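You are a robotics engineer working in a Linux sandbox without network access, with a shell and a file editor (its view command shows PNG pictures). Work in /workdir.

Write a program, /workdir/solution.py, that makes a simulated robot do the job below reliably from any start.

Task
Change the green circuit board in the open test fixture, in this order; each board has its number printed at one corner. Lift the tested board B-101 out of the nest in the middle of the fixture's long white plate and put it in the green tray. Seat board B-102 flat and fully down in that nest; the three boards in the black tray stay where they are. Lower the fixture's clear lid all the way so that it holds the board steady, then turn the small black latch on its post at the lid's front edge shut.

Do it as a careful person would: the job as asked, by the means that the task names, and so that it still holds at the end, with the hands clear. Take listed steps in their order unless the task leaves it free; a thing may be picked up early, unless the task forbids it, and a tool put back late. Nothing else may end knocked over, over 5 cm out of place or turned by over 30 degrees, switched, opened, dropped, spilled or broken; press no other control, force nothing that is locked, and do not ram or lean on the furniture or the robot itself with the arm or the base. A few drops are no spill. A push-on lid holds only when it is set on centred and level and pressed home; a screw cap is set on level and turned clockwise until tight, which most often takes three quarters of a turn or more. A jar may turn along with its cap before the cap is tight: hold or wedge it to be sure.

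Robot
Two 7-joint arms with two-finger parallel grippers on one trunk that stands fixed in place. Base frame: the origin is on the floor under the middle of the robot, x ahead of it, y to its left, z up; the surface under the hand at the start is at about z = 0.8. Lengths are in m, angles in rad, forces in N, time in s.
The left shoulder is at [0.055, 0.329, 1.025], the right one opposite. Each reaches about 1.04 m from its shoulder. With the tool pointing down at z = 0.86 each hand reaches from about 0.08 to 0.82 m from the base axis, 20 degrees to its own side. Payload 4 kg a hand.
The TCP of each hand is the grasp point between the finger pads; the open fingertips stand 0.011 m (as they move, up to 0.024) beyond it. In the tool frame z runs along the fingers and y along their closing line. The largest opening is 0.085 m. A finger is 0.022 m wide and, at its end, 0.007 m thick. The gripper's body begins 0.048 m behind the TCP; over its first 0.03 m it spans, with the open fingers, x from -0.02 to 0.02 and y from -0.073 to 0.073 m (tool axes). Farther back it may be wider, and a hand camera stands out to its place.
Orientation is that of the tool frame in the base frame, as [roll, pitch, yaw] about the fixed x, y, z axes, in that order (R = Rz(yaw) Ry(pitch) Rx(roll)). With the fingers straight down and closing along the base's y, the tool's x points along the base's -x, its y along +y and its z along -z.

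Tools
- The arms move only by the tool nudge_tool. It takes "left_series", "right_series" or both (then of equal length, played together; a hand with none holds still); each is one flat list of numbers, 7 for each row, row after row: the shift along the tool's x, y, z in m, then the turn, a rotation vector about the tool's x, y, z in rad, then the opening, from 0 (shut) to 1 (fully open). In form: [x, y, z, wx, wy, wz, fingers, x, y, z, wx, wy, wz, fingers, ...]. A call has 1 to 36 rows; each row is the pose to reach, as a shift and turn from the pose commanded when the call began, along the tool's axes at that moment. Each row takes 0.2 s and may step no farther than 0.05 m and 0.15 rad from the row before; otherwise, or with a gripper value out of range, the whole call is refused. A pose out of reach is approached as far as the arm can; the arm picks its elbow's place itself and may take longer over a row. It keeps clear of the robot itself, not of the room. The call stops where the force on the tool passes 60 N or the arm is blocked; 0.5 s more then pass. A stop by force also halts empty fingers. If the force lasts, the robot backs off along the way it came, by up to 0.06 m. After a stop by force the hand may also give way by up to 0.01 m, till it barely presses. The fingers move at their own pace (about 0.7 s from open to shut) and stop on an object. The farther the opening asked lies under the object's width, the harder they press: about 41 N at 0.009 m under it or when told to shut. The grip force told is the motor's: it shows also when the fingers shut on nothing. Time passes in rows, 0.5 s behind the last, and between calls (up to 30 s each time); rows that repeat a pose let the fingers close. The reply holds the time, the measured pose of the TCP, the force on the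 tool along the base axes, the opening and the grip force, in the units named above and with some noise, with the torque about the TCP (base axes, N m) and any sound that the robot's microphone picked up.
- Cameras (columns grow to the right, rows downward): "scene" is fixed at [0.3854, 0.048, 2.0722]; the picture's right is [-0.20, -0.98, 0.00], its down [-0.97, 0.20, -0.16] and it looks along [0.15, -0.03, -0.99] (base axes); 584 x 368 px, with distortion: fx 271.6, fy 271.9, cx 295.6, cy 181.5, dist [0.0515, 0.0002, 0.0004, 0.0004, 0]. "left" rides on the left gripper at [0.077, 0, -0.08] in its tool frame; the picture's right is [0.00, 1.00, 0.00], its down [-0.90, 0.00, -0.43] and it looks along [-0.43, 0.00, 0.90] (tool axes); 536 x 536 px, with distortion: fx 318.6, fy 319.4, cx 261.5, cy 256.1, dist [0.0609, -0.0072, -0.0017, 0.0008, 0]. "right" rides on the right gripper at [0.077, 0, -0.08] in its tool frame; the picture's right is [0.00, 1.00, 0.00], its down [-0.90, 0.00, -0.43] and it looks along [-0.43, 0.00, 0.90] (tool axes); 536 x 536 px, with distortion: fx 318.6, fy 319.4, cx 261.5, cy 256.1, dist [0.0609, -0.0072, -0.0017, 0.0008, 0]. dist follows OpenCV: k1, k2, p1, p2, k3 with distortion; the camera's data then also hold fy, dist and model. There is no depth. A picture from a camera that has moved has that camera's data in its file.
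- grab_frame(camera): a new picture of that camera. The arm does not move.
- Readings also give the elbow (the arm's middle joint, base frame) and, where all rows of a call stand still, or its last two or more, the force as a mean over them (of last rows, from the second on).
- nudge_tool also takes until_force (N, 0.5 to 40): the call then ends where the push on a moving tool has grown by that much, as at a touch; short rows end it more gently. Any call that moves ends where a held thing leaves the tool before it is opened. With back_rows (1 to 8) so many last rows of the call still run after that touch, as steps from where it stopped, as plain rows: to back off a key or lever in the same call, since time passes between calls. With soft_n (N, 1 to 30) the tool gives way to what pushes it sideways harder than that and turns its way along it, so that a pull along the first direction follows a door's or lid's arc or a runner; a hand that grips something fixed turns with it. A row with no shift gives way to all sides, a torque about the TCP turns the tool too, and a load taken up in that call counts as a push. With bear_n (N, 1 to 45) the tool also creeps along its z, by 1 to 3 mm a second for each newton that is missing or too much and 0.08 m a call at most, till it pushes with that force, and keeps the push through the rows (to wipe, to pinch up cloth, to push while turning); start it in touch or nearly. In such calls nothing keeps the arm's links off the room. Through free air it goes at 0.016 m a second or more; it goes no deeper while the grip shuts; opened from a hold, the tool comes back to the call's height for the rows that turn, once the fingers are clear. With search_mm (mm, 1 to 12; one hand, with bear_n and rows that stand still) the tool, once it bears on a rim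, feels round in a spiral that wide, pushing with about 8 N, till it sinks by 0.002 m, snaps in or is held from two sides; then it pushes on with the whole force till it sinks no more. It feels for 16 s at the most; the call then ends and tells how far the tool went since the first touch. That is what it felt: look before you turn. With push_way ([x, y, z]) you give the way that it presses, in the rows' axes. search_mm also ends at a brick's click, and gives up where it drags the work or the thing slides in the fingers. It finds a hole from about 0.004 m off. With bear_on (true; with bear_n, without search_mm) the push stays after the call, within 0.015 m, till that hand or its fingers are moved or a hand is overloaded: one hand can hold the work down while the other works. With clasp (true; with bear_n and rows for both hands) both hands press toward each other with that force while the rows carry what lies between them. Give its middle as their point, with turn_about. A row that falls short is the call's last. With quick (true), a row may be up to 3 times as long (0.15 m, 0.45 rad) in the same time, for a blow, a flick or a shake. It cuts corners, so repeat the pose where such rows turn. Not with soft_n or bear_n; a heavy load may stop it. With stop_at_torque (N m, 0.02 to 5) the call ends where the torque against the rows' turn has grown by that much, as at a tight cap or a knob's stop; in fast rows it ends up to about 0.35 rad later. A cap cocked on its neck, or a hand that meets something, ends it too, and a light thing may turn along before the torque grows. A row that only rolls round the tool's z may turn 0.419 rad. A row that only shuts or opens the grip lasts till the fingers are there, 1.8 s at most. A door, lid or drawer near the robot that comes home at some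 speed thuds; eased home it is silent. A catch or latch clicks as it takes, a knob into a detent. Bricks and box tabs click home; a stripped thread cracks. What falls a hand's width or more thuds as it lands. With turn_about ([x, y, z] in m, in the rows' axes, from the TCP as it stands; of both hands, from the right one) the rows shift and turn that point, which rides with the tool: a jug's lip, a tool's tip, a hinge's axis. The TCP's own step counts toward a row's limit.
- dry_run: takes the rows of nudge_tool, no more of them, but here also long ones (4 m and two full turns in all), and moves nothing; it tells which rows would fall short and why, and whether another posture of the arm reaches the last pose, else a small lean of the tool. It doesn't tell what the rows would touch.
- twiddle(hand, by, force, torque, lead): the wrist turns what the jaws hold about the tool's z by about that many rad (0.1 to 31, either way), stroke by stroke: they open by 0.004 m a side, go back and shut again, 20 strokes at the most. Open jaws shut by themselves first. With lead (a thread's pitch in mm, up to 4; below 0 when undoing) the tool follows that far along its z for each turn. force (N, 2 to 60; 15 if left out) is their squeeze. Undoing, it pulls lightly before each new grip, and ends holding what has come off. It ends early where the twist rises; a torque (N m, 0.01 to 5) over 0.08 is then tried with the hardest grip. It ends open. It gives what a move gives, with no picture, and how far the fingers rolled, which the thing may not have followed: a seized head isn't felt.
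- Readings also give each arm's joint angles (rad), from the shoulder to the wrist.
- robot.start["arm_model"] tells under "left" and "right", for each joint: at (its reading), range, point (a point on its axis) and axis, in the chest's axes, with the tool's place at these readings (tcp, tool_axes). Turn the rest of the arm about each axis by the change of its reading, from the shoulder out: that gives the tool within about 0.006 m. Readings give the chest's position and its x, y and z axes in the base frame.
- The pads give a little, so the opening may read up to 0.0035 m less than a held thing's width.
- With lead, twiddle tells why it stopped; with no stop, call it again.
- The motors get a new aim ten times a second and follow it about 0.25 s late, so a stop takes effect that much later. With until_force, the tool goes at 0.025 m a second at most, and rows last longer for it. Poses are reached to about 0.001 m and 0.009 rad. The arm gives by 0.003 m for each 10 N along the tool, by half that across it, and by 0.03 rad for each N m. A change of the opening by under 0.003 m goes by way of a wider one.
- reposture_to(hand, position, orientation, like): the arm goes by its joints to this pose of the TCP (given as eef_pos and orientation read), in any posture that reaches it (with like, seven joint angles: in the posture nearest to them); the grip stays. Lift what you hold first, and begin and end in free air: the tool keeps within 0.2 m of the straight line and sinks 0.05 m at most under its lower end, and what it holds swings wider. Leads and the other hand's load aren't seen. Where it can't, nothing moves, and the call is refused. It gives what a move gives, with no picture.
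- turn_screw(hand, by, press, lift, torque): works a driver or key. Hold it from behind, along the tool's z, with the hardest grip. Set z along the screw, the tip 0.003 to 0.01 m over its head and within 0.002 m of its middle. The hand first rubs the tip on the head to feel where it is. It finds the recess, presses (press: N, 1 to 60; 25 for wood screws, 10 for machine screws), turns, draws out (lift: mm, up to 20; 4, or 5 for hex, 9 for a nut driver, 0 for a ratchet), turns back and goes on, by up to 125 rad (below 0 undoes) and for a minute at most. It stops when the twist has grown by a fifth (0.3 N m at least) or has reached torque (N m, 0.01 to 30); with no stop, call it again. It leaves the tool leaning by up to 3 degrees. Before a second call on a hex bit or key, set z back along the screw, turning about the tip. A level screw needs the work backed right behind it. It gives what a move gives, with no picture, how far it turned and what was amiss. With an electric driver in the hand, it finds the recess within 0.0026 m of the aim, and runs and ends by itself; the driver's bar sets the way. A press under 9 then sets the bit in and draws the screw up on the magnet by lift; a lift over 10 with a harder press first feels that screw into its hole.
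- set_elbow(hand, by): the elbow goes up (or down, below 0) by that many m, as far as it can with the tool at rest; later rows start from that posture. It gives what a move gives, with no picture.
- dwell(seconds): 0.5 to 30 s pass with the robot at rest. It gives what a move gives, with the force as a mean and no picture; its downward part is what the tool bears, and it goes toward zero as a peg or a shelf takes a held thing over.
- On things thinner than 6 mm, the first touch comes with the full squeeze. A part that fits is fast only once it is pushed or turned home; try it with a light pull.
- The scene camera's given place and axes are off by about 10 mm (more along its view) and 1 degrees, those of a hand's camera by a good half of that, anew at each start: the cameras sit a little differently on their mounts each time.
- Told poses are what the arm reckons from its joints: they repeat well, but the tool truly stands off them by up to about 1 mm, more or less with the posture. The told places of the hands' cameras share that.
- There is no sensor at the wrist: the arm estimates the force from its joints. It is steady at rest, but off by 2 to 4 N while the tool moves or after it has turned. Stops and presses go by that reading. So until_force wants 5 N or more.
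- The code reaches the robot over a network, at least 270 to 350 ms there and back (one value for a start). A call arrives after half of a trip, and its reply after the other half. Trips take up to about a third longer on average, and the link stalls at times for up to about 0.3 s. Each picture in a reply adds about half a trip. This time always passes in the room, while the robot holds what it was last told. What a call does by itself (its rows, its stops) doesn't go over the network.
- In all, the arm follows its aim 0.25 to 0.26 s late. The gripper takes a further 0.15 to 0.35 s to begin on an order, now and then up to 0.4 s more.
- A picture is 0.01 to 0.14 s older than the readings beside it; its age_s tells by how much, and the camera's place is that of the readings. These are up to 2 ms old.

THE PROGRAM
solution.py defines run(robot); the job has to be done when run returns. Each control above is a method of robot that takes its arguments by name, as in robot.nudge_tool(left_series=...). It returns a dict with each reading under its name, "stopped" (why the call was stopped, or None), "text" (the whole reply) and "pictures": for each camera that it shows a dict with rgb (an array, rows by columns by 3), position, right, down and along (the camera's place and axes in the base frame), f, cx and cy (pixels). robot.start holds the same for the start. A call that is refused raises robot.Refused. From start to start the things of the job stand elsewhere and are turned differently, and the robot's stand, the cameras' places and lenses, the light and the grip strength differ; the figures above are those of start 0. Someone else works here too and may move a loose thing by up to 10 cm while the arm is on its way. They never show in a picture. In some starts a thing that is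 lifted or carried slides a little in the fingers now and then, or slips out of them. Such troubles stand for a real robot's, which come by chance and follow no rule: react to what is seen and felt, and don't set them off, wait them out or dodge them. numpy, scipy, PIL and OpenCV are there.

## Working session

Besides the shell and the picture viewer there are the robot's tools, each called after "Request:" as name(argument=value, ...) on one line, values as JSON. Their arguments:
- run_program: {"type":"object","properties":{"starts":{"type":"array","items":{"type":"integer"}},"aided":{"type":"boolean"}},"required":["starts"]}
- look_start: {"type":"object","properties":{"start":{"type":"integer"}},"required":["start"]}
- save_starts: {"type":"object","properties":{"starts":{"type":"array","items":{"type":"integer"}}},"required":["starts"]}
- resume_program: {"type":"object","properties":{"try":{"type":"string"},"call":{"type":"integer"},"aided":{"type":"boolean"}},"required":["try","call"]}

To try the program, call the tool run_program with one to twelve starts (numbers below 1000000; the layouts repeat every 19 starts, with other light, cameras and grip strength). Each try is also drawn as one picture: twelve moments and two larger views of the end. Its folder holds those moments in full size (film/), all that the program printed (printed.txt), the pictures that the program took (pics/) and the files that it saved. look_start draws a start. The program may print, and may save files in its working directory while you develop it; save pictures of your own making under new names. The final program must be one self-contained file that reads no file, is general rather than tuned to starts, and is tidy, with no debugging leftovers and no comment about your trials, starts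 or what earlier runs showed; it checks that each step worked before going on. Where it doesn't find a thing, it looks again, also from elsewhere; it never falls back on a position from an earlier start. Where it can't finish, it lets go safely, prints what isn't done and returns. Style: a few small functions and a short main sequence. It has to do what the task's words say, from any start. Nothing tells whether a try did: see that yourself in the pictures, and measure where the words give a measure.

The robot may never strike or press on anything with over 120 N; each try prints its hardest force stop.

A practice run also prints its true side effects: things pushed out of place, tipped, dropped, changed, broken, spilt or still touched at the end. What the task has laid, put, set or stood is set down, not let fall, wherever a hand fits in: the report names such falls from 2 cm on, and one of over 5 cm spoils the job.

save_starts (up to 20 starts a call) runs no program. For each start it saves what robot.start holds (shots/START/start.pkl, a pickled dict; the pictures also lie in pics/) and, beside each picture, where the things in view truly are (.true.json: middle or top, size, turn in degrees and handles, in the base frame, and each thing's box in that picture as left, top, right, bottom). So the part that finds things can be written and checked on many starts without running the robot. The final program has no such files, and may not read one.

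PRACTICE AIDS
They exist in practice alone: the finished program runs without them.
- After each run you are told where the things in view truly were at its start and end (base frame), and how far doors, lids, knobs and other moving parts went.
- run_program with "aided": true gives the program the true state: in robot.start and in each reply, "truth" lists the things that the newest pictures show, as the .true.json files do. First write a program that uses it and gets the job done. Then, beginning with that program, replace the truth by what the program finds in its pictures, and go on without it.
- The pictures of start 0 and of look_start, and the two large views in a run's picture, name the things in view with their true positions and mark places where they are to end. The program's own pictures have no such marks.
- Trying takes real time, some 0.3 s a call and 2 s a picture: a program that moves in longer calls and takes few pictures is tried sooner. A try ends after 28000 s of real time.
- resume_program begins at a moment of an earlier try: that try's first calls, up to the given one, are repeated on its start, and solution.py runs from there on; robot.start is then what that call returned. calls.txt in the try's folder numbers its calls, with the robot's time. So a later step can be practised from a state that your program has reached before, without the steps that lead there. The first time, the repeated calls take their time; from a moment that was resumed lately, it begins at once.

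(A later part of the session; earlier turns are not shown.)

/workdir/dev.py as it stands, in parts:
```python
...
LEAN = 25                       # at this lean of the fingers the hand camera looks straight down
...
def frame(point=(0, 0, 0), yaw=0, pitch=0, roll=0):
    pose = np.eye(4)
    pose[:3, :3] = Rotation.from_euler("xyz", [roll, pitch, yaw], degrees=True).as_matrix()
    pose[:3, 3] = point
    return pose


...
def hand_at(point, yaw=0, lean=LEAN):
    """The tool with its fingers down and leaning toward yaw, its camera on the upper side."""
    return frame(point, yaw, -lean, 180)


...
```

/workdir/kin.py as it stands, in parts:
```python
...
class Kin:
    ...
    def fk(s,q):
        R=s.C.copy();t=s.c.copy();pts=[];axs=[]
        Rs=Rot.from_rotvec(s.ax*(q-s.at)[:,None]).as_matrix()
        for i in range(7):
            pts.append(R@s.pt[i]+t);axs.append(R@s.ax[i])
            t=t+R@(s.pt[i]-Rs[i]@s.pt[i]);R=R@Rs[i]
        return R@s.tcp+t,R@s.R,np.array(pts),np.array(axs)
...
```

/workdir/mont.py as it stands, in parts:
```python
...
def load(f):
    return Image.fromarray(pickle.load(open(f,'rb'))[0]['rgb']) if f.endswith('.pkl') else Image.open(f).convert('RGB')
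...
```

```bash
cd /workdir; cat runs/006_start0/printed.txt | cut -c1-330 | head -90; cat runs/004_start0/printed.txt | cut -c1-300 | head -60; cat ex3.py | head -120
```

```text
right 1.8 [ 0.3738 -0.3362  1.1291] [0.3738, -0.3362, 1.1291] 180 [-0.3, 0.1, -0.3] 0.0851 [1.819, -0.483, 1.225, 1.621, 0.457, 1.684, 2.559] None []
right home 10.1 [-0.003, 0.035, 0.0, 1.552, 0.0, 1.117, 0.005] None
left 11.1 [0.3738 0.3354 1.1293] [0.3738, 0.3354, 1.1293] 180 [1.0, 0.7, -0.1] 0.0851 [-1.854, -0.236, -1.475, 1.567, -0.236, 1.595, -2.766] None []
left home 18.6 [0.171, -0.044, -0.278, 1.754, 0.202, 1.042, -0.522] None
left 20.3 [0.58 0.13 1.12] [0.5799, 0.1294, 1.1201] 0 [-0.2, 2.5, 2.1] 0.0851 [0.337, 0.311, -0.195, 1.346, 0.297, 1.121, -0.588] None []
[(np.float32(0.54), array([0.743, 0.121, 0.9  ])), (np.float32(0.19), array([0.767, 0.203, 0.9  ])), (np.float32(0.15), array([0.725, 0.193, 0.9  ]))]
left 23.0 [0.7213 0.1221 1.0014] [0.7219, 0.1214, 1.0022] 0 [-0.4, 1.5, 1.8] 0.0851 [0.297, 0.688, -0.152, 1.11, 0.316, 0.965, -0.522] None []
view [0.7404 0.1222 0.9068] 0.021015469353997344 0.2138283504434388 0.9821428571428571
left 25.9 [0.7287 0.1492 0.9795] [0.7281, 0.1489, 0.9801] -45 [-0.4, 1.9, 2.1] 0.0851 [-0.155, 0.777, -0.606, 1.164, 0.197, 0.869, 0.476] None []
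view [0.7373 0.125  0.9067] 0.004116430121805123 0.19843307550481043 0.9821428571428571
left 29.2 [0.6969 0.1221 0.9507] [0.6976, 0.1229, 0.9503] 0 [0.0, 1.3, 2.0] 0.0851 [0.922, 0.658, 0.677, 1.808, 0.056, -0.014, -0.581] None []
view [0.7381 0.1226 0.9054] -0.05311967433938321 0.32389502264367226 0.9910714285714286
left 32.1 [0.7185 0.1048 0.9781] [0.7183, 0.1048, 0.9778] 25 [0.6, 1.9, 2.8] 0.0851 [0.82, 0.822, 0.691, 1.096, -0.126, 0.977, -0.784] None []
view [0.7418 0.1216 0.9069] -0.05026295561221157 0.3110472426749619 1.0
left 34.7 [0.721  0.1221 0.9614] [0.7208, 0.1227, 0.9614] 0 [-0.5, 1.4, 1.8] 0.0851 [0.579, 0.717, 0.41, 1.22, -0.185, 0.827, -0.225] None []
view [0.7404 0.1224 0.907 ] 0.03281742571591164 0.2377366472267708 0.9821428571428571
dry {'stopped': None, 'text': 'left hand would fall short: row 1 (row 1: joint 4 at its end (1 is at the shoulder); short by 0.053 m and 0.0 rad; no clear posture reaches the last pose from here; it does with the tool turned by [0.0, -0.524, 0.0] rad about the base axes)', 'left hand would fall short': 'row 1 (row 1: joint 4 at 
dry {'stopped': None, 'text': 'every row is in reach', 'every row is in reach': '', 'pictures': {}}
left 37.6 [0.592 0.077 1.101] [0.5921, 0.0765, 1.1016] 0 [-0.1, 1.4, 1.6] 0.0851 [0.873, 0.41, 0.494, 1.292, -0.005, 1.086, -0.45] None []
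left 43.2 [0.7241 0.0705 1.271 ] [0.7246, 0.0706, 1.2705] 83 [0.0, 0.0, 2.5] 0.0259 [1.019, 0.449, 0.881, 1.141, -0.171, 0.712, -1.735] None []
left 44.4 [0.7351 0.07   1.2851] [0.7349, 0.0702, 1.2852] 90 [0.4, -0.7, 2.9] 0.0259 [1.119, 0.508, 1.021, 1.134, -0.11, 0.665, -1.937] None []
left 46.2 [0.8057 0.07   1.2475] [0.8052, 0.0708, 1.2476] 90 [0.3, 0.0, 1.7] 0.0259 [0.906, 0.649, 0.904, 0.991, -0.218, 0.635, -1.887] None []
left 49.1 [0.8428 0.07   1.2278] [0.8436, 0.0695, 1.2279] 90 [-1.7, -0.6, -0.2] 0.0259 [0.799, 0.731, 0.846, 0.88, -0.267, 0.644, -1.864] None []
left 51.5 [0.8436 0.0695 1.2279] [0.8424, 0.0696, 1.2275] 90 [-3.1, 0.0, -3.4] 0.0096 [0.803, 0.731, 0.848, 0.885, -0.269, 0.642, -1.869] None []
left 56.9 [0.6141 0.07   0.9587] [0.6155, 0.0708, 0.9586] 90 [-2.1, -2.8, -1.7] 0.0096 [1.426, 0.801, 1.037, 2.08, -0.297, -0.286, -2.121] None []
left 60.3 [0.6123 0.07   0.9335] [0.614, 0.0708, 0.9365] 90 [2.1, -0.5, 1.5] 0.0096 [1.4, 0.838, 0.99, 2.093, -0.314, -0.332, -2.136] None []
[[ 1.     -0.0026  0.0016  0.0008]
 [ 0.0026  1.     -0.0015  0.0005]
 [-0.0016  0.0015  1.      0.0015]
 [ 0.      0.      0.      1.    ]]
left 62.4 [0.614  0.0708 0.9365] [0.613, 0.071, 0.9344] 90 [0.1, 1.4, 0.1] 0.0255 [1.398, 0.841, 0.986, 2.096, -0.316, -0.337, -2.138] None []
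left 63.6 [0.5665 0.07   0.9612] [0.5662, 0.0703, 0.9611] 90 [0.4, 2.0, -0.6] 0.0255 [1.587, 0.785, 1.122, 2.187, -0.333, -0.279, -2.133] None []
left 65.0 [0.5662 0.0703 1.0611] [0.5657, 0.0707, 1.0609] 90 [0.1, 1.9, -0.8] 0.0255 [1.778, 0.634, 1.412, 2.075, -0.314, 0.005, -1.99] None []
left 70.6 [0.6044 0.0398 1.0287] [0.6046, 0.0396, 1.0289] 7 [0.0, 2.7, -0.1] 0.0851 [0.77, 0.506, 0.305, 1.339, 0.038, 0.941, -0.649] None []
left 71.8 [0.6076 0.0372 1.026 ] [0.6077, 0.037, 1.0263] 0 [-0.2, 2.3, -0.6] 0.0851 [0.796, 0.517, 0.305, 1.344, 0.098, 0.923, -0.604] None []
left 73.5 [0.6078 0.0374 1.1   ] [0.6075, 0.0377, 1.1002] 0 [0.9, 3.0, -0.7] 0.0851 [0.778, 0.482, 0.298, 1.159, 0.091, 1.138, -0.565] None []
left home 76.0 [0.379, -0.047, -0.077, 1.759, 0.211, 1.045, -0.524] None
right 80.8 [ 0.627  -0.0336  0.9995] [0.6259, -0.0326, 0.9994] 90 [2.7, 0.2, 1.0] 0.0159 [0.131, 0.763, -0.347, 1.011, -0.178, 1.244, 1.248] None []
right 82.3 [ 0.627  -0.0336  0.9795] [0.6279, -0.0332, 0.9803] 90 [1.7, -0.6, 0.4] 0.0159 [0.126, 0.778, -0.349, 1.045, -0.178, 1.197, 1.264] None []
right 83.4 [ 0.627  -0.0336  0.9795] [0.6269, -0.0338, 0.9791] 90 [1.2, -1.1, 1.5] 0.0159 [0.124, 0.775, -0.349, 1.054, -0.178, 1.19, 1.265] None []
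right 85.6 [ 0.627  -0.0336  0.9595] [0.6272, -0.0335, 0.9586] 90 [2.2, 0.5, 0.8] 0.0159 [0.117, 0.789, -0.353, 1.1, -0.18, 1.131, 1.279] None []
right 87.5 [ 0.6271 -0.0339  0.9587] [0.6275, -0.0335, 0.959] 90 [2.8, 0.1, 0.2] 0.0056 [0.119, 0.789, -0.353, 1.1, -0.18, 1.131, 1.278] None []
clock: 87.5
left_eef_pos: [0.4499, 0.1998, 1.1204]
left_orientation: [-3.14, -0.433, -0.002]
left_contact_force: [0.3, 2.5, -0.5]
left_mean force: [0.36, 2.38, 0.08]
left_wrist_torque: [-0.38, 0.08, -0.34]
left_finger_gap: 0.0851
left_grip_force: 0.1
left_joint angles: [0.379, -0.047, -0.075, 1.756, 0.209, 1.049, -0.524]
left_elbow: [0.043, 0.3419, 1.445]
right_eef_pos: [0.6275, -0.0335, 0.959]
right_orientation: [3.14, -0.44, 1.565]
right_contact_force: [2.8, 0.1, 0.2]
right_mean force: [2.69, 0.12, 0.29]
right_wrist_torque: [0.05, 0.47, 0.25]
right_finger_gap: 0.0056
right_grip_force: 14.3
right_joint angles: [0.119, 0.789, -0.353, 1.1, -0.18, 1.131, 1.278]
right_elbow: [0.3551, -0.301, 1.323]
right joints allow a turn about the tool's z of: [4.712, -2.443]
chest position: [0.0, -0.0001, 1.0249]
chest axes: [[1.0, 0.0, 0.0], [0.0, 1.0, 0.0], [0.0, 0.0, 1.0]]
right 88.9 [ 0.6222 -0.033   0.9595] [0.6229, -0.0329, 0.9591] 75 [6.4, 1.5, -1.2] 0.0056 [0.161, 0.691, -0.284, 1.271, -0.208, 0.942, 1.054] None []
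75 [0.01, 0.28, 0.05] 14.5
right 90.3 [ 0.6177 -0.0311  0.9595] [0.6189, -0.0313, 0.9588] 60 [9.1, 1.7, -0.1] 0.0056 [0.244, 0.62, -0.19, 1.388, -0.22, 0.805, 0.791] None []
60 [-0.1, 0.47, 0.17] 14.4
right 91.7 [ 0.6138 -0.0282  0.9595] [0.6151, -0.0284, 0.9592] 45 [10.0, 0.3, 0.3] 0.0056 [0.391, 0.569, -0.051, 1.466, -0.187, 0.705, 0.475] None []
45 [0.1, 0.24, 0.08] 14.6
right 93.1 [ 0.6109 -0.0243  0.9595] [0.612, -0.0251, 0.9595] 30 [14.3, 0.9, -0.9] 0.0056 [0.572, 0.548, 0.119, 1.497, -0.127, 0.667, 0.124] None []
30 [0.22, 0.36, 0.08] 14.5
right 94.5 [ 0.609  -0.0198  0.9595] [0.6092, -0.0209, 0.9599] 15 [11.0, -0.4, -1.0] 0.0056 [0.763, 0.565, 0.3, 1.485, -0.063, 0.688, -0.241] None []
15 [0.05, -0.15, -0.01] 14.6
right 95.9 [ 0.6084 -0.0166  0.9595] [0.6081, -0.0177, 0.9601] 5 [11.6, -0.9, -0.4] 0.0056 [0.871, 0.597, 0.41, 1.449, -0.033, 0.74, -0.466] None []
5 [-0.02, 0.14, 0.0] 14.8
right 97.1 [ 0.6084 -0.015   0.9595] [0.6079, -0.0163, 0.9605] 0 [10.5, -2.5, -0.2] 0.0056 [0.906, 0.62, 0.449, 1.415, -0.031, 0.785, -0.562] None ['heard: click']
0 [-0.17, 0.14, -0.18] 15.2
right 98.4 [ 0.6084 -0.014   0.9595] [0.6079, -0.0155, 0.9605] -3 [6.0, -5.2, 2.2] 0.0063 [0.929, 0.632, 0.473, 1.4, -0.024, 0.806, -0.613] None []
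-3 [-0.31, 0.08, 0.26] 15.5
right 100.6 [ 0.6075 -0.016   0.9604] [0.6078, -0.0154, 0.9606] -2 [1.0, 1.4, -0.3] 0.0159 [0.932, 0.634, 0.475, 1.398, -0.021, 0.808, -0.614] None []
right 101.8 [ 0.6078 -0.0154  1.0106] [0.6044, -0.0104, 1.0091] -2 [3.4, 1.9, 0.4] 0.0159 [0.923, 0.588, 0.469, 1.3, -0.021, 0.948, -0.602] None []
right 103.9 [ 0.6037 -0.0108  1.1   ] [0.6036, -0.0106, 1.0993] -2 [2.4, 1.8, 1.9] 0.0159 [0.897, 0.546, 0.466, 1.072, -0.012, 1.208, -0.574] None []
right home 107.2 [0.079, 0.035, 0.091, 1.548, -0.01, 1.124, 0.014] None
left 109.4 [0.6076 0.0372 1.026 ] [0.6085, 0.0375, 1.0255] 0 [-0.1, 0.8, 0.8] 0.0851 [0.552, 0.52, -0.098, 1.326, 0.368, 0.969, -0.791] None []
left 111.0 [0.6083 0.0374 1.1   ] [0.6076, 0.0381, 1.1004] 0 [0.6, 2.0, -1.1] 0.0851 [0.545, 0.485, -0.113, 1.143, 0.333, 1.173, -0.712] None []
left home 113.6 [0.347, -0.051, -0.105, 1.765, 0.209, 1.037, -0.525] None
left re [0.45 0.15 1.1 ] at [0.4501 0.15   1.1006] stop None t 8.0 q [0.906, 0.014, 0.309, 1.763, 0.278, 1.019, -0.707] [0.069, 0.3269, 1.4449]
left to [0.712 0.137 1.021] at [0.7127 0.1355 1.0211] rot err [-0.001 -0.003  0.003] F [-0.2  1.5  3.4] gap 0.0625 stop None t 10.2 q [0.539, 0.646, 0.367, 1.143, -0.117, 0.969, -0.241] pics []
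left to [0.742 0.137 0.961] at [0.7416 0.1377 0.9611] rot err [0.001 0.005 0.   ] F [-0.9  2.4  1.7] gap 0.0625 stop None t 11.6 q [0.501, 0.747, 0.34, 1.15, -0.14, 0.852, -0.222] pics []
left to [0.742 0.137 0.931] at [0.7417 0.1364 0.9313] rot err [0.    0.002 0.   ] F [ 0.5  1.  -0.2] gap 0.0625 stop None t 13.6 q [0.501, 0.775, 0.333, 1.197, -0.145, 0.778, -0.223] pics []
left to [0.7417 0.1364 0.9313] at [0.7417 0.1366 0.9317] rot err [0. 0. 0.] F [ 0.  -0.6  1.5] gap 0.0459 stop None t 16.5 q [0.501, 0.773, 0.333, 1.196, -0.145, 0.778, -0.223] pics []
40.9
left to [0.742 0.137 0.971] at [0.7424 0.1372 0.9689] rot err [-0.001 -0.004 -0.001] F [-0.1 -0.3 -0.5] gap 0.0459 stop None t 18.0 q [0.497, 0.744, 0.339, 1.127, -0.134, 0.88, -0.227] pics []
left to [0.742 0.137 1.011] at [0.7419 0.1369 1.0131] rot err [0.003 0.006 0.002] F [-0.2 -0.7  0.5] gap 0.0 stop stopped in row 2 (left hand): the held thing left the tool; the commanded pose is now the measured one t 20.5 q [0.492, 0.712, 0.34, 1.044, -0.126, 0.986, -0.229] pics []
left to [ 0.2584 -0.1173  0.894 ] at [ 0.2585 -0.118   0.8943] rot err [-0.     0.005 -0.004] F [0.5 0.7 1.3] gap 0.0 stop None t 24.7 q [1.724, 0.517, 0.459, 1.869, 0.3, 0.618, -1.332] pics []
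left to [ 0.2584 -0.1173  0.842 ] at [ 0.2588 -0.1177  0.8417] rot err [ 0.001 -0.001  0.001] F [-0.8 -0.2  0.8] gap 0.0 stop None t 26.4 q [1.717, 0.621, 0.459, 1.922, 0.297, 0.469, -1.372] pics []
left to [ 0.2584 -0.1173  0.829 ] at [ 0.2584 -0.1173  0.8301] rot err [ 0.002 -0.     0.001] F [ 0.6 -1.5  1.8] gap 0.0 stop None t 27.7 q [1.719, 0.644, 0.463, 1.934, 0.295, 0.435, -1.382] pics []
ht_contact_force: [-0.4, 1.7, 0.1]
right_wrist_torque: [-0.35, -0.12, -0.03]
right_finger_gap: 0.0851
right_grip_force: 0.0
right_joint angles: [1.819, -0.483, 1.225, 1.621, 0.457, 1.684, 2.559]
right_elbow: [0.1161, -0.5119, 1.4001]
left joints allow a turn about the tool's z of: [5.236, -0.175]
chest position: [0.0, -0.0001, 1.0249]
chest axes: [[1.0, 0.0, 0.0], [0.0, 1.0, 0.0], [0.0, 0.0, 1.0]]
left to [ 0.2584 -0.1173  0.8301] at [ 0.2582 -0.117   0.829 ] rot err [-0.    -0.    -0.002] F [0.9 0.6 1.3] gap 0.0622 stop None t 29.5 q [1.719, 0.648, 0.463, 1.936, 0.295, 0.431, -1.384] pics []
left to [ 0.2582 -0.117   0.929 ] at [ 0.2581 -0.1171  0.9295] rot err [ 0.001 -0.002  0.001] F [1.  0.4 1.3] gap 0.0622 stop None t 31.1 q [1.723, 0.45, 0.452, 1.829, 0.298, 0.712, -1.3] pics []
left to [0.3156 0.1187 0.931 ] at [0.3164 0.1194 0.9315] rot err [ 0.001  0.    -0.003] F [1.4 0.  0.2] gap 0.0622 stop None t 33.9 q [1.716, 0.316, 0.803, 2.101, 0.276, 0.866, -1.822] pics []
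left to [0.3156 0.1187 0.851 ] at [0.3153 0.1181 0.8511] rot err [-0.005  0.001 -0.001] F [0.9 0.1 0.2] gap 0.0622 stop None t 35.3 q [1.621, 0.517, 0.724, 2.201, 0.19, 0.59, -1.819] pics []
left to [0.3156 0.1187 0.831 ] at [0.3157 0.1193 0.8307] rot err [-0.    -0.     0.002] F [-0.8 -0.6  0.2] gap 0.0622 stop None t 36.9 q [1.593, 0.569, 0.698, 2.222, 0.168, 0.518, -1.817] pics []
left to [0.3157 0.1193 0.8307] at [0.3158 0.119  0.831 ] rot err [ 0.003 -0.     0.001] F [-0.7 -0.2 -0.3] gap 0.0 stop None t 39.1 q [1.593, 0.567, 0.698, 2.222, 0.168, 0.518, -1.817] pics []
left to [0.3158 0.119  0.911 ] at [0.3162 0.1187 0.911 ] rot err [ 0.003 -0.002 -0.001] F [-0.4 -0.1 -1.4] gap 0.0 stop None t 40.8 q [1.693, 0.363, 0.787, 2.133, 0.253, 0.792, -1.815] pics []
left to [0.692 0.137 0.981] at [0.6915 0.1353 0.9809] rot err [-0.004  0.001  0.007] F [-1.6  0.5 -0.8] gap 0.0 stop None t 44.0 q [0.475, 0.613, 0.187, 1.312, 0.052, 0.812, -0.363] pics []
left to [0.742 0.137 0.951] at [0.7422 0.1367 0.9508] rot err [-0.005 -0.    -0.002] F [ 0.   0.5 -0.6] gap 0.0 stop None t 45.6 q [0.422, 0.752, 0.173, 1.152, 0.028, 0.833, -0.335] pics []
left to [0.742 0.137 0.946] at [0.7424 0.1369 0.9461] rot err [ 0.005  0.002 -0.001] F [ 0.2 -0.6  0.6] gap 0.0 stop None t 46.7 q [0.415, 0.752, 0.168, 1.166, 0.021, 0.812, -0.33] pics []
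left to [0.742 0.137 0.927] at [0.7422 0.137  0.944 ] rot err [0.007 0.004 0.   ] F [-1.9  0.3  0. ] gap 0.0 stop stopped in row 1 (left hand): the force on the tool changed by as much as was asked; the commanded pose now lies on the row's line, as far along as the tool got t 48.6 q [0.415, 0.752, 0
left to [0.7422 0.137  0.944 ] at [0.7417 0.1369 0.9435] rot err [-0.002 -0.004 -0.002] F [-1.6 -0.1 -2.5] gap 0.0622 stop None t 50.9 q [0.414, 0.754, 0.166, 1.169, 0.021, 0.808, -0.332] pics []
left to [0.7417 0.1369 0.9935] at [0.7422 0.137  0.9941] rot err [ 0.001 -0.001  0.001] F [-0.9  0.3 -1.5] gap 0.0622 stop None t 52.1 q [0.41, 0.717, 0.164, 1.072, 0.021, 0.941, -0.319] pics []
left to [0.6 0.1 1.1] at [0.5992 0.0997 1.0996] rot err [ 0.001  0.003 -0.001] F [-0.2  0.3 -1.1] gap 0.0622 stop None t 54.5 q [0.637, 0.377, 0.197, 1.312, 0.131, 1.066, -0.51] pics []
[[-9.38401050e-17  4.22618262e-01  9.06307787e-01]
 [ 1.00000000e+00  2.22044605e-16  0.00000000e+00]
 [-2.01240755e-16  9.06307787e-01 -4.22618262e-01]]
left to [0.7592 0.07   1.2663] at [0.7596 0.069  1.2657] rot err [-0.002 -0.002  0.002] F [-1.2 -0.4 -1.6] gap 0.0259 stop None t 58.3 q [1.005, 0.506, 0.815, 1.178, 0.127, 0.531, -2.114] pics []
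left to [0.8136 0.07   1.241 ] at [0.8135 0.0698 1.2421] rot err [-0.003  0.     0.004] F [-1.2 -1.5 -2.2] gap 0.0259 stop None t 60.7 q [0.846, 0.618, 0.723, 1.047, 0.044, 0.52, -2.053] pics []
left to [0.8426 0.07   1.2275] at [0.8425 0.0701 1.2262] rot err [ 0.005 -0.002 -0.005] F [-1.3 -0.1  0.3] gap 0.0259 stop None t 63.2 q [0.775, 0.688, 0.688, 0.96, 0.005, 0.529, -2.044] pics []
left to [0.8425 0.0701 1.2262] at [0.8424 0.0703 1.227 ] rot err [0. 0. 0.] F [-2.2 -0.4  1.2] gap 0.0096 stop None t 65.1 q [0.775, 0.686, 0.688, 0.962, 0.005, 0.529, -2.044] pics []
26.0
left to [0.7813 0.07   1.2031] at [0.7804 0.0702 1.2021] rot err [ 0.002  0.    -0.   ] F [-3.6 -0.4  0.9] gap 0.0096 stop None t 67.9 q [0.993, 0.585, 0.834, 1.286, 0.084, 0.365, -2.135] pics []
60 [-3.9, -0.5, 0.9] 0.0096 12.4
left to [0.7138 0.07   1.1557] at [0.7143 0.0703 1.1541] rot err [0.    0.    0.002] F [-3.6 -0.6  1.1] gap 0.0096 stop None t 70.9 q [1.271, 0.562, 1.063, 1.6, 0.126, 0.187, -2.25] pics []
45 [-4.0, -0.4, 1.1] 0.0096 12.0
left to [0.661  0.07   1.0924] at [0.662  0.0701 1.0928] rot err [-0.001  0.     0.002] F [-2.5  0.8  0.3] gap 0.0096 stop None t 74.0 q [1.461, 0.639, 1.216, 1.85, 0.079, 0.003, -2.313] pics []
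30 [-2.7, 0.6, -1.2] 0.0096 12.1
left to [0.662  0.0701 1.0928] at [0.6621 0.0702 1.0937] rot err [ 0.001 -0.    -0.   ] F [-1.7 -1.8 -5.6] gap 0.0226 stop None t 76.7 q [1.459, 0.635, 1.215, 1.847, 0.079, 0.007, -2.313] pics []
left to [0.6621 0.0702 1.0937] at [0.6609 0.0701 1.0909] rot err [-0.004 -0.005 -0.004] F [-4.9  0.  -4.5] gap 0.0096 stop None t 81.4 q [1.463, 0.641, 1.216, 1.848, 0.077, 0.012, -2.313] pics []
left to [0.6264 0.07   1.0176] at [0.6283 0.0703 1.0195] rot err [-0.002  0.003 -0.   ] F [-3.2  0.2  0.3] gap 0.0096 stop None t 83.2 q [1.513, 0.775, 1.216, 2.028, -0.028, -0.19, -2.353] pics []
15 [-3.9, 0.0, -1.7] 0.0096 10.6
left to [0.6193 0.07   0.991 ] at [0.62   0.0703 0.9902] rot err [-0.004  0.003 -0.   ] F [ 0.1  0.  -1.7] gap 0.0096 stop None t 85.5 q [1.517, 0.848, 1.204, 2.073, -0.009, -0.26, -2.442] pics []
chest axes: [[1.0, 0.0, -0.0002], [0.0, 1.0, -0.0001], [0.0002, 0.0001, 1.0]]
10 [-1.2, 0.8, -3.5] 0.0096 10.7
left to [0.6146 0.07   0.9638] at [0.6157 0.0701 0.9648] rot err [ 0.002  0.003 -0.002] F [ 0.7  0.9 -0.3] gap 0.0096 stop None t 87.8 q [1.503, 0.901, 1.169, 2.101, -0.051, -0.316, -2.456] pics []
chest axes: [[1.0, 0.0, -0.0002], [0.0, 1.0, -0.0001], [0.0002, 0.0001, 1.0]]
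5 [0.1, 1.4, -0.7] 0.0096 10.9
left to [0.6134 0.07   0.9529] at [0.6143 0.0703 0.9532] rot err [-0.     0.003 -0.002] F [ 3.6  2.1 -0.3] gap 0.0096 stop None t 90.1 q [1.497, 0.929, 1.155, 2.112, -0.07, -0.34, -2.463] pics []
chest axes: [[1.0, 0.0, -0.0003], [0.0, 1.0, -0.0001], [0.0003, 0.0001, 1.0]]
def Rz(a): return Rot.from_euler('z',a,degrees=True).as_matrix()
def run(robot):
    L=Hand(robot,'left');Rr=Hand(robot,'right')
    N=np.array([0.742,0.127,0.9]);G=np.array([0,0.010,0.031]);up=np.array([0,0,1.])
    R0=ori(0,25,180);OP=0.062/0.085
    L.re([0.45,0.15,1.10],R0,like=[0.3,0.3,0,1.7,0,1.0,0.3])
    L.go(N+G+[-0.03,0,0.09],R0,OP); L.go(N+G+up*0.03); L.go(N+G,until_force=10); L.look('g0')
    r=L.go(g=0.0); print(r['left_grip_force']); L.look('g1')
    L.go(N+G+up*0.04); L.look('g2')
    L.go(N+G+up*0.08); L.look('g3')
    Tr=np.array([0.256,-0.127,0.803]); Rt=Rz(76-90)
    L.path([([0.55,0.09,1.0],R0,0),(Tr+Rt@G+up*0.06,Rt@R0,0)]); L.look('g4')
    L.go(Tr+Rt@G+up*0.008); r=L.go(Tr+Rt@G-up*0.005,until_force=6); print(r['text'][-400:])
    L.go(g=OP); L.go(L.p+up*0.1); L.look('g5')
    B=np.array([0.322,0.111,0.8]);Rb=Rz(40)
    L.go(B+Rb@G+up*0.1,Rb@R0); L.go(B+Rb@G+up*0.02); L.go(B+Rb@G,until_force=10); L.look('g6'); L.go(g=0.0); L.look('g7')
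    L.go(L.p+up*0.08); L.path([([0.5,0.1,0.98],R0,0),(N+G+[-0.05,0,0.05],R0,0)]); L.look('g8')
    L.go(N+G+up*0.02,R0); L.go(N+G+up*0.015,R0); L.look('g9'); L.go(N+G-up*0.004,R0,until_force=8); L.look('g10'); L.go(g=OP); L.go(L.p+up*0.05); L.look('g11')
    L.go([0.6,0.1,1.1])
    def bar(a):
        a=np.radians(a); return N+[0.193,-0.057,0.02]+0.3155*np.array([-np.cos(a),0,np.sin(a)])+0.013*np.array([np.sin(a),0,np.cos(a)])
    RL=ori(0,65,90); print(RL)
    L.go(bar(72)-RL[:,2]*0.10,RL,0.3); L.look('h0')
    L.go(bar(72)-RL[:,2]*0.04,RL); L.look('h1')
    L.go(bar(72)-RL[:,2]*0.008,RL,until_force=8); L.look('h2')
    r=L.go(g=0.007/0.085); print(r['left_grip_force']); L.look('h3')
    for a in (60,45,30,15):
        L.path([(bar(b)-RL[:,2]*0.008,RL,L.grip) for b in np.linspace(a+(12 if a==60 else 15),a,6)[1:]]); r=robot.dwell(seconds=0.5); print(a,r['left_contact_force'],r['left_finger_gap'],r['left_grip_force'])
        if a==30:
            L.go(g=0.25); robot.dwell(seconds=2); L.look('h4'); L.go(g=0.007/0.085)
    for a in (10,5,3,2,1,0,-0.5,-1):
        r=L.go(bar(a)-RL[:,2]*0.008,RL); print(r['text'].split('\n')[-1]); r=robot.dwell(seconds=0.5); print(a,r['left_contact_force'],r['left_finger_gap'],r['left_grip_force'])
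    L.look('h5'); L.go(bar(0)-RL[:,2]*0.008,RL,0.3); robot.dwell(seconds=2); L.look('h6')
    L.go(L.p-RL[:,2]*0.05); L.look('h7'); L.go([0.55,0.05,1.05]); L.go([0.62,0.05,1.05],R0,1); L.look('h8'); L.go([0.60,0.0,1.0],R0,1); L.look('h9'); L.go([0.72,0.127,1.0],R0,1); L.look('h10')
```

View /workdir/runs/006_start0/film.png

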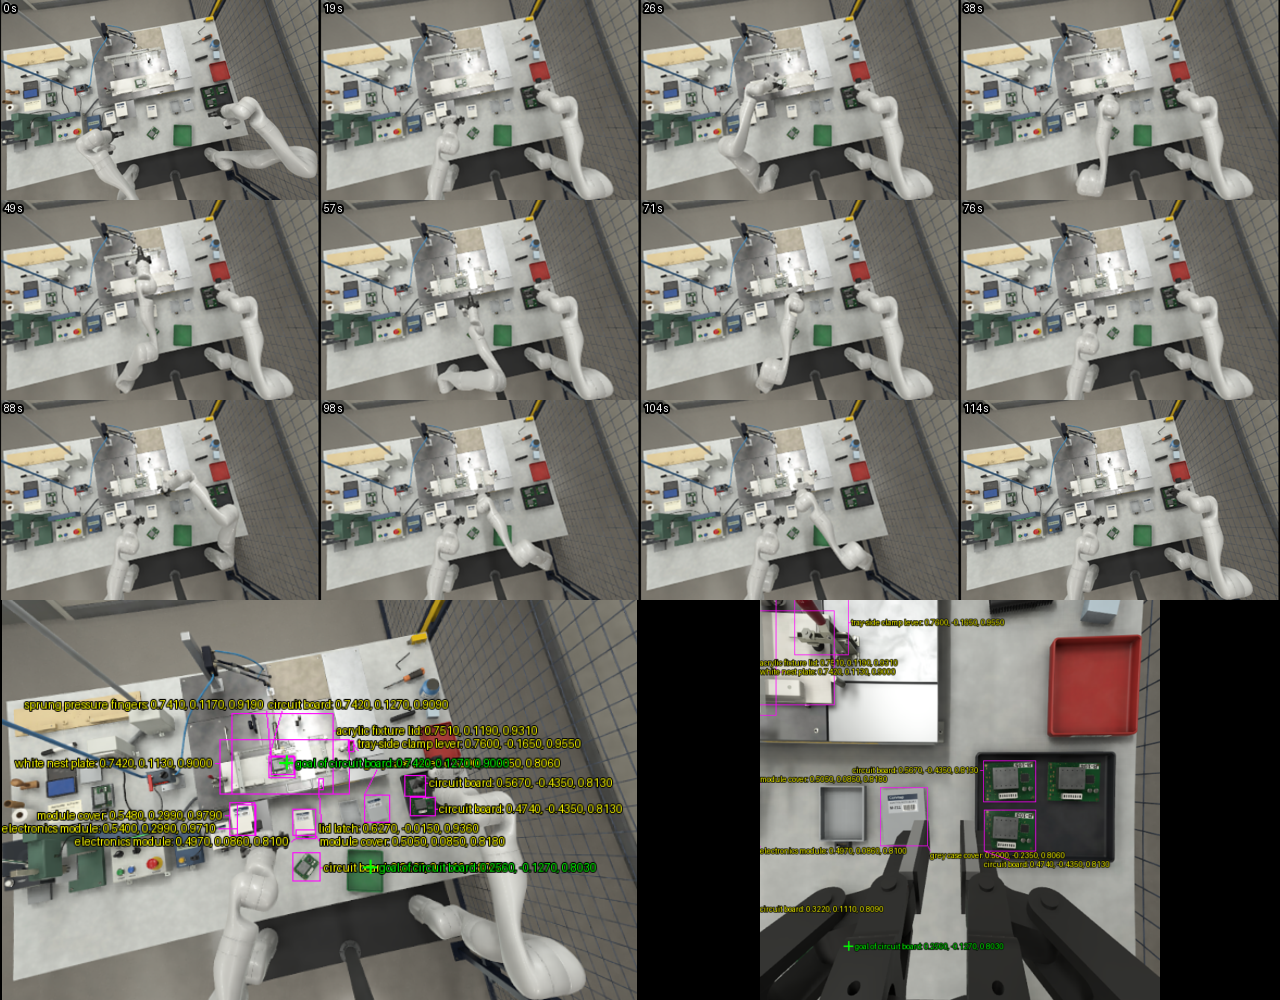

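```bash
cd /workdir; cat mont.py; cat util.py; cat kin.py; ls runs/004_start0 runs/004_start0/pics runs/006_start0/pics; python - <<'E'
import json,glob
for n in range(19):
    T={}
    for f in glob.glob(f'shots/{n}/**/*.true.json',recursive=True):
        d=json.load(open(f))
        d=d if isinstance(d,list) else d.get('things',d)
        for o in d:
            T[(o['name'],tuple(o.get('middle',o.get('top',[0]))))]=o
    if n==0: 
        for k,o in T.items(): print({a:b for a,b in o.items() if a!='box'})
E
```

```text
import sys,pickle
from PIL import Image, ImageDraw
def load(f):
    return Image.fromarray(pickle.load(open(f,'rb'))[0]['rgb']) if f.endswith('.pkl') else Image.open(f).convert('RGB')
out,cols,sc=sys.argv[1],int(sys.argv[2]),float(sys.argv[3]); fs=sys.argv[4:]
ims=[load(f) for f in fs]
W=int(max(i.width for i in ims)*sc);H=int(max(i.height for i in ims)*sc)
m=Image.new('RGB',(W*cols,H*((len(ims)+cols-1)//cols)))
for k,(i,f) in enumerate(zip(ims,fs)):
    i=i.resize((int(i.width*sc),int(i.height*sc)),Image.LANCZOS); ImageDraw.Draw(i).text((3,3),'/'.join(f.split('/')[-3:])[-40:],fill=(255,0,255))
    m.paste(i,((k%cols)*W,(k//cols)*H))
m.save(out)
import json,glob,cv2,numpy as np
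def pic(f):
    d=json.load(open(f[:-4]+'.json')); d={k:(np.array(v) if isinstance(v,list) else v) for k,v in d.items()}; d['rgb']=cv2.imread(f)[...,::-1].copy(); return d
import numpy as np, pickle
from scipy.spatial.transform import Rotation as Rot
from scipy.optimize import least_squares
class Kin:
    def __init__(s,start,side):
        m=start['arm_model'][side]; s.at=np.array(m['at']); s.rng=np.array(m['range']); s.pt=np.array(m['point']); s.ax=np.array(m['axis']); s.ax/=np.linalg.norm(s.ax,axis=1)[:,None]
        s.tcp=np.array(m['tcp']); s.R=Rot.from_matrix(np.array(m['tool_axes']).T).as_matrix(); s.c=np.array(start['chest position']); s.C=np.array(start['chest axes']).T
    def fk(s,q):
        R=s.C.copy();t=s.c.copy();pts=[];axs=[]
        Rs=Rot.from_rotvec(s.ax*(q-s.at)[:,None]).as_matrix()
        for i in range(7):
            pts.append(R@s.pt[i]+t);axs.append(R@s.ax[i])
            t=t+R@(s.pt[i]-Rs[i]@s.pt[i]);R=R@Rs[i]
        return R@s.tcp+t,R@s.R,np.array(pts),np.array(axs)
    def ik(s,p,R,q0,w=0.02,it=60):
        q=np.array(q0,float)
        for k in range(it):
            a,A,pts,axs=s.fk(q)
            e=np.r_[p-a,0.3*Rot.from_matrix(R@A.T).as_rotvec()]
            if np.linalg.norm(e)<2e-4:break
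            J=np.vstack([np.cross(axs,a-pts).T,0.3*axs.T])
            dq=J.T@np.linalg.solve(J@J.T+w*w*np.eye(6),e)
            q=np.clip(q+dq*min(1,0.3/np.abs(dq).max()),s.rng[:,0]+0.05,s.rng[:,1]-0.05)
        return q,np.linalg.norm(e),pts
runs/004_start0:
calls.txt
film
film.png
g0.pkl
g1.pkl
g10.pkl
g11.pkl
g2.pkl
g3.pkl
g4.pkl
g5.pkl
g6.pkl
g7.pkl
g8.pkl
g9.pkl
h0.pkl
h1.pkl
h10.pkl
h2.pkl
h3.pkl
h4.pkl
h5.pkl
h6.pkl
h7.pkl
h8.pkl
h9.pkl
pics
printed.txt
solution.py

runs/004_start0/pics:
000_left.json
000_left.png
000_right.json
000_right.png
000_scene.json
000_scene.png
007_left.json
007_left.png
009_left.json
009_left.png
011_left.json
011_left.png
014_left.json
014_left.png
016_left.json
016_left.png
022_left.json
022_left.png
027_left.json
027_left.png
030_left.json
030_left.png
033_left.json
033_left.png
037_left.json
037_left.png
039_left.json
039_left.png
043_left.json
043_left.png
047_left.json
047_left.png
049_left.json
049_left.png
051_left.json
051_left.png
054_left.json
054_left.png
065_left.json
065_left.png
089_left.json
089_left.png
093_left.json
093_left.png
095_left.json
095_left.png
099_left.json
099_left.png
101_left.json
101_left.png
104_left.json
104_left.png

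runs/006_start0/pics:
000_left.json
000_left.png
000_right.json
000_right.png
000_scene.json
000_scene.png
001_left.json
001_left.png
002_right.json
002_right.png
010_left.json
010_left.png
012_left.json
012_left.png
015_left.json
015_left.png
017_left.json
017_left.png
020_left.json
020_left.png
022_left.json
022_left.png
030_left.json
030_left.png
032_left.json
032_left.png
046_left.json
046_left.png
051_right.json
051_right.png
056_right.json
056_right.png
069_right.json
069_right.png
072_right.json
072_right.png
078_left.json
078_left.png
{'name': 'circuit board', 'centre': [0.567, -0.435, 0.813], 'size': [0.094, 0.072, 0.018], 'yaw': 93.0, 'tilt': 0, 'foot_top_z': [0.804, 0.822]}
{'name': 'green tray', 'top': [0.256, -0.127, 0.803], 'size': [0.138, 0.158], 'yaw': 76.0}
{'name': 'board nest', 'top': [0.742, 0.127, 0.9], 'size': [0.097, 0.075], 'yaw': 90.0}
{'name': 'acrylic fixture lid', 'centre': [0.889, 0.119, 1.099], 'handles': [[0.85, 0.07, 1.224]], 'moves': 'turns', 'axis': [0.0, 1.0, 0.0], 'pivot': [0.935, 0.05, 0.92], 'now': 72.0, 'shut_open': [0.0, 72.0]}
{'name': 'lid latch', 'centre': [0.627, -0.016, 0.936], 'handles': [[0.627, -0.023, 0.94]], 'moves': 'turns', 'axis': [0.0, 0.0, 1.0], 'pivot': [0.627, -0.015, 0.891], 'now': 90.0, 'shut_open': [0.0, 90.0]}
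{'name': 'module cover', 'centre': [0.52, 0.435, 0.818], 'size': [0.082, 0.104, 0.012], 'yaw': 93.0, 'tilt': 0, 'foot_top_z': [0.812, 0.824]}
{'name': 'electronics module', 'centre': [0.512, 0.435, 0.81], 'size': [0.082, 0.121, 0.02], 'yaw': 93.0, 'tilt': 0, 'foot_top_z': [0.8, 0.82]}
{'name': 'grey case cover', 'centre': [0.5, -0.235, 0.806], 'size': [0.082, 0.104, 0.012], 'yaw': 94.0, 'tilt': 0, 'foot_top_z': [0.8, 0.812]}
{'name': 'programming plug', 'centre': [0.45, 0.545, 0.847], 'size': [0.022, 0.014, 0.037], 'yaw': 90.0, 'tilt': 0, 'foot_top_z': [0.829, 0.866]}
{'name': 'board tray', 'centre': [0.52, -0.495, 0.811], 'size': [0.25, 0.2, 0.022], 'yaw': 90.0, 'tilt': 0, 'foot_top_z': [0.8, 0.822]}
{'name': 'programming lead', 'centre': [0.572, 0.473, 0.813], 'corners': [[0.45, 0.545, 0.866], [0.599, 0.346, 0.802], [0.624, 0.389, 0.802], [0.589, 0.581, 0.806]], 'top_z': 0.883}
```

```bash
cd /workdir; python mont.py /tmp/m.png 3 0.9 runs/004_start0/g0.pkl runs/004_start0/g2.pkl runs/004_start0/g3.pkl runs/006_start0/pics/010_left.png runs/006_start0/pics/046_left.png runs/006_start0/pics/078_left.png; cat runs/004_start0/calls.txt | head -30 | cut -c1-200
```

```text
1 8.0 s reposture_to
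2 10.2 s nudge_tool
3 11.6 s nudge_tool
4 13.6 s nudge_tool
5 13.9 s grab_frame
6 16.5 s nudge_tool
7 16.8 s grab_frame
8 18.0 s nudge_tool
9 18.3 s grab_frame
10 20.5 s nudge_tool
11 20.8 s grab_frame
12 24.7 s nudge_tool
13 25.0 s grab_frame
14 26.4 s nudge_tool
15 27.7 s nudge_tool
16 29.5 s nudge_tool
17 31.1 s nudge_tool
18 31.4 s grab_frame
19 33.9 s nudge_tool
20 35.3 s nudge_tool
21 36.9 s nudge_tool
22 37.2 s grab_frame
23 39.1 s nudge_tool
24 39.5 s grab_frame
25 40.8 s nudge_tool
26 44.0 s nudge_tool
27 44.3 s grab_frame
28 45.6 s nudge_tool
29 46.7 s nudge_tool
30 47.0 s grab_frame
```

View /tmp/m.png

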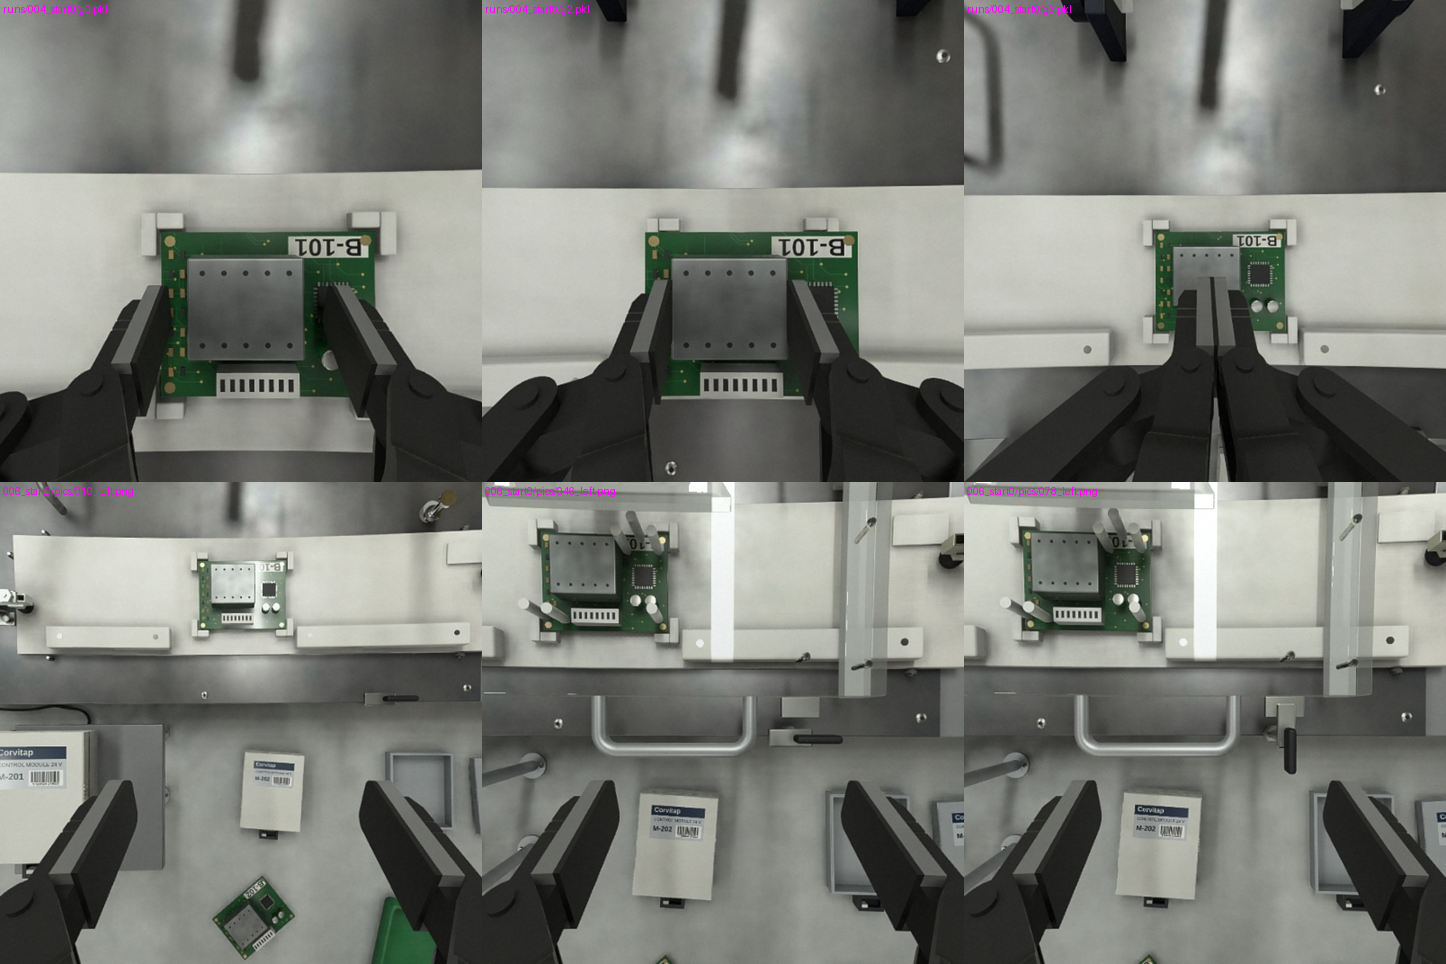

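```bash
cd /workdir; cat > t5.py <<'E'
import json,glob,pickle
from dev import *
from kin import Kin
np.set_printoptions(precision=3,suppress=True,linewidth=200)
def truth(n):
    T=[]
    for f in glob.glob(f'shots/{n}/**/*.true.json',recursive=True):
        d=json.load(open(f)); T+= d if isinstance(d,list) else d.get('things',d)
    return T
def grasp_pose(board, flip=0, lean=LEAN):
    tip = hand_at((0.003, 0, 0.005 + 0.011 * np.sin(np.radians(lean))), 0, lean)
    return board @ frame((0.006, 0.010, 0), flip) @ tip @ frame((0, 0, -0.022))
st=pickle.load(open('shots/0/start.pkl','rb')); K=Kin(st,'left')
print(K.rng); p,R,pts,ax=K.fk(np.zeros(7)); print(p,pts)
if __name__=='__main__':
  for n in range(19):
    T=truth(n); s=set()
    for o in T:
        if o['name'] in('circuit board','green tray','board nest'):
            c=o.get('centre',o.get('top'))
            if c[1]>-0.34 and not (o['name']=='circuit board' and (c[2]>0.85 or c[2]>0.811)): s.add((o['name'][:6],tuple(c[:2]),o['yaw']))
    print(n,sorted(s))
E
python t5.py; cat t3.py | head -40
```

```text
[[-3.054  3.054]
 [-2.199  2.199]
 [-3.054  3.054]
 [ 0.035  2.531]
 [-3.054  3.054]
 [-2.042  2.042]
 [-3.054  3.054]]
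[0.06  0.328 2.07 ] [[0.06  0.33  0.896]
 [0.06  0.335 1.025]
 [0.06  0.342 1.235]
 [0.06  0.335 1.446]
 [0.06  0.329 1.654]
 [0.06  0.329 1.76 ]
 [0.06  0.329 1.927]]
0 [('board ', (0.742, 0.127), 90.0), ('circui', (0.322, 0.111), 130.0), ('green ', (0.256, -0.127), 76.0)]
1 [('board ', (0.742, 0.127), 90.0), ('circui', (0.329, 0.108), -17.0), ('green ', (0.299, -0.193), 73.0)]
2 [('board ', (0.792, 0.127), 90.0), ('circui', (0.376, 0.106), -8.0), ('green ', (0.322, -0.326), 97.0)]
3 [('board ', (0.742, 0.177), 90.0), ('circui', (0.271, 0.18), -150.0), ('green ', (0.309, -0.003), -55.0)]
4 [('board ', (0.742, 0.127), 90.0), ('circui', (0.233, 0.083), 95.0), ('green ', (0.268, -0.13), -61.0)]
5 [('board ', (0.742, 0.227), 90.0), ('circui', (0.325, 0.238), -27.0), ('green ', (0.223, -0.248), 4.0)]
6 [('board ', (0.742, 0.227), 90.0), ('circui', (0.32, 0.194), 64.0), ('green ', (0.241, -0.188), -163.0)]
7 [('board ', (0.742, 0.127), 90.0), ('circui', (0.246, 0.099), 85.0), ('green ', (0.289, -0.247), -85.0)]
8 [('board ', (0.742, 0.177), 90.0), ('circui', (0.218, 0.201), -43.0), ('green ', (0.222, 0.039), 79.0)]
9 [('board ', (0.742, 0.177), 90.0), ('circui', (0.26, 0.152), -138.0), ('green ', (0.29, -0.318), -118.0)]
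10 [('board ', (0.742, 0.077), 90.0), ('circui', (0.33, 0.087), 107.0), ('green ', (0.3, -0.3), 28.0)]
11 [('board ', (0.742, 0.127), 90.0), ('circui', (0.255, 0.095), 104.0), ('green ', (0.265, -0.139), -60.0)]
12 [('board ', (0.742, 0.177), 90.0), ('circui', (0.352, 0.207), -22.0), ('green ', (0.224, -0.013), -91.0)]
13 [('board ', (0.792, 0.177), 90.0), ('circui', (0.289, 0.156), -108.0), ('green ', (0.279, -0.291), -92.0)]
14 [('board ', (0.742, 0.127), 90.0), ('circui', (0.234, 0.154), -95.0), ('green ', (0.241, -0.198), 140.0)]
15 [('board ', (0.742, 0.177), 90.0), ('circui', (0.34, 0.165), -84.0), ('green ', (0.259, -0.212), 58.0)]
16 [('board ', (0.742, 0.127), 90.0), ('circui', (0.363, 0.098), 165.0), ('green ', (0.284, -0.087), -128.0)]
17 [('board ', (0.742, 0.127), 90.0), ('circui', (0.356, 0.166), -88.0), ('green ', (0.257, -0.277), -91.0)]
18 [('board ', (0.742, 0.077), 90.0), ('circui', (0.269, 0.07), -60.0), ('green ', (0.309, -0.228), 60.0)]
from dev import *
import pickle,json,time
np.set_printoptions(precision=3,suppress=True,linewidth=200)
for s in range(19):
    d=pickle.load(open(f'shots/{s}/start.pkl','rb')); th=json.load(open(f'shots/{s}/pics/000_scene.true.json'))['things']
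    tr=[o for o in th if o['name']=='green tray'][0]; b=[o for o in th if o['name']=='circuit board' and abs(o['centre'][2]-0.809)<1e-3][0]
    t,sc=find_tray(View(d['pictures']['scene']),np.array([0.3,-0.1]))
    out=f"{s} tray {sc:.2f} {(t[:2,3]-tr['top'][:2])} {(yaw_of(t)+90-tr['yaw']+90)%180-90:.0f}"
    v=View(d['pictures']['left']); t0=time.time(); G=board_guesses(v,np.array([0.35,0.25,0.8])); t1=time.time()
    for sc,p in G[:3]:
        q,a=fit_board(v,p); out+=f" | {sc:.2f} {(p[:2,3]-b['centre'][:2])} {(yaw_of(p)+90-b['yaw']+180)%360-180:.0f} fit {a:.2f} z {q[2,3]:.3f}"
    print(out,round(t1-t0,2),round(time.time()-t1,2))
```

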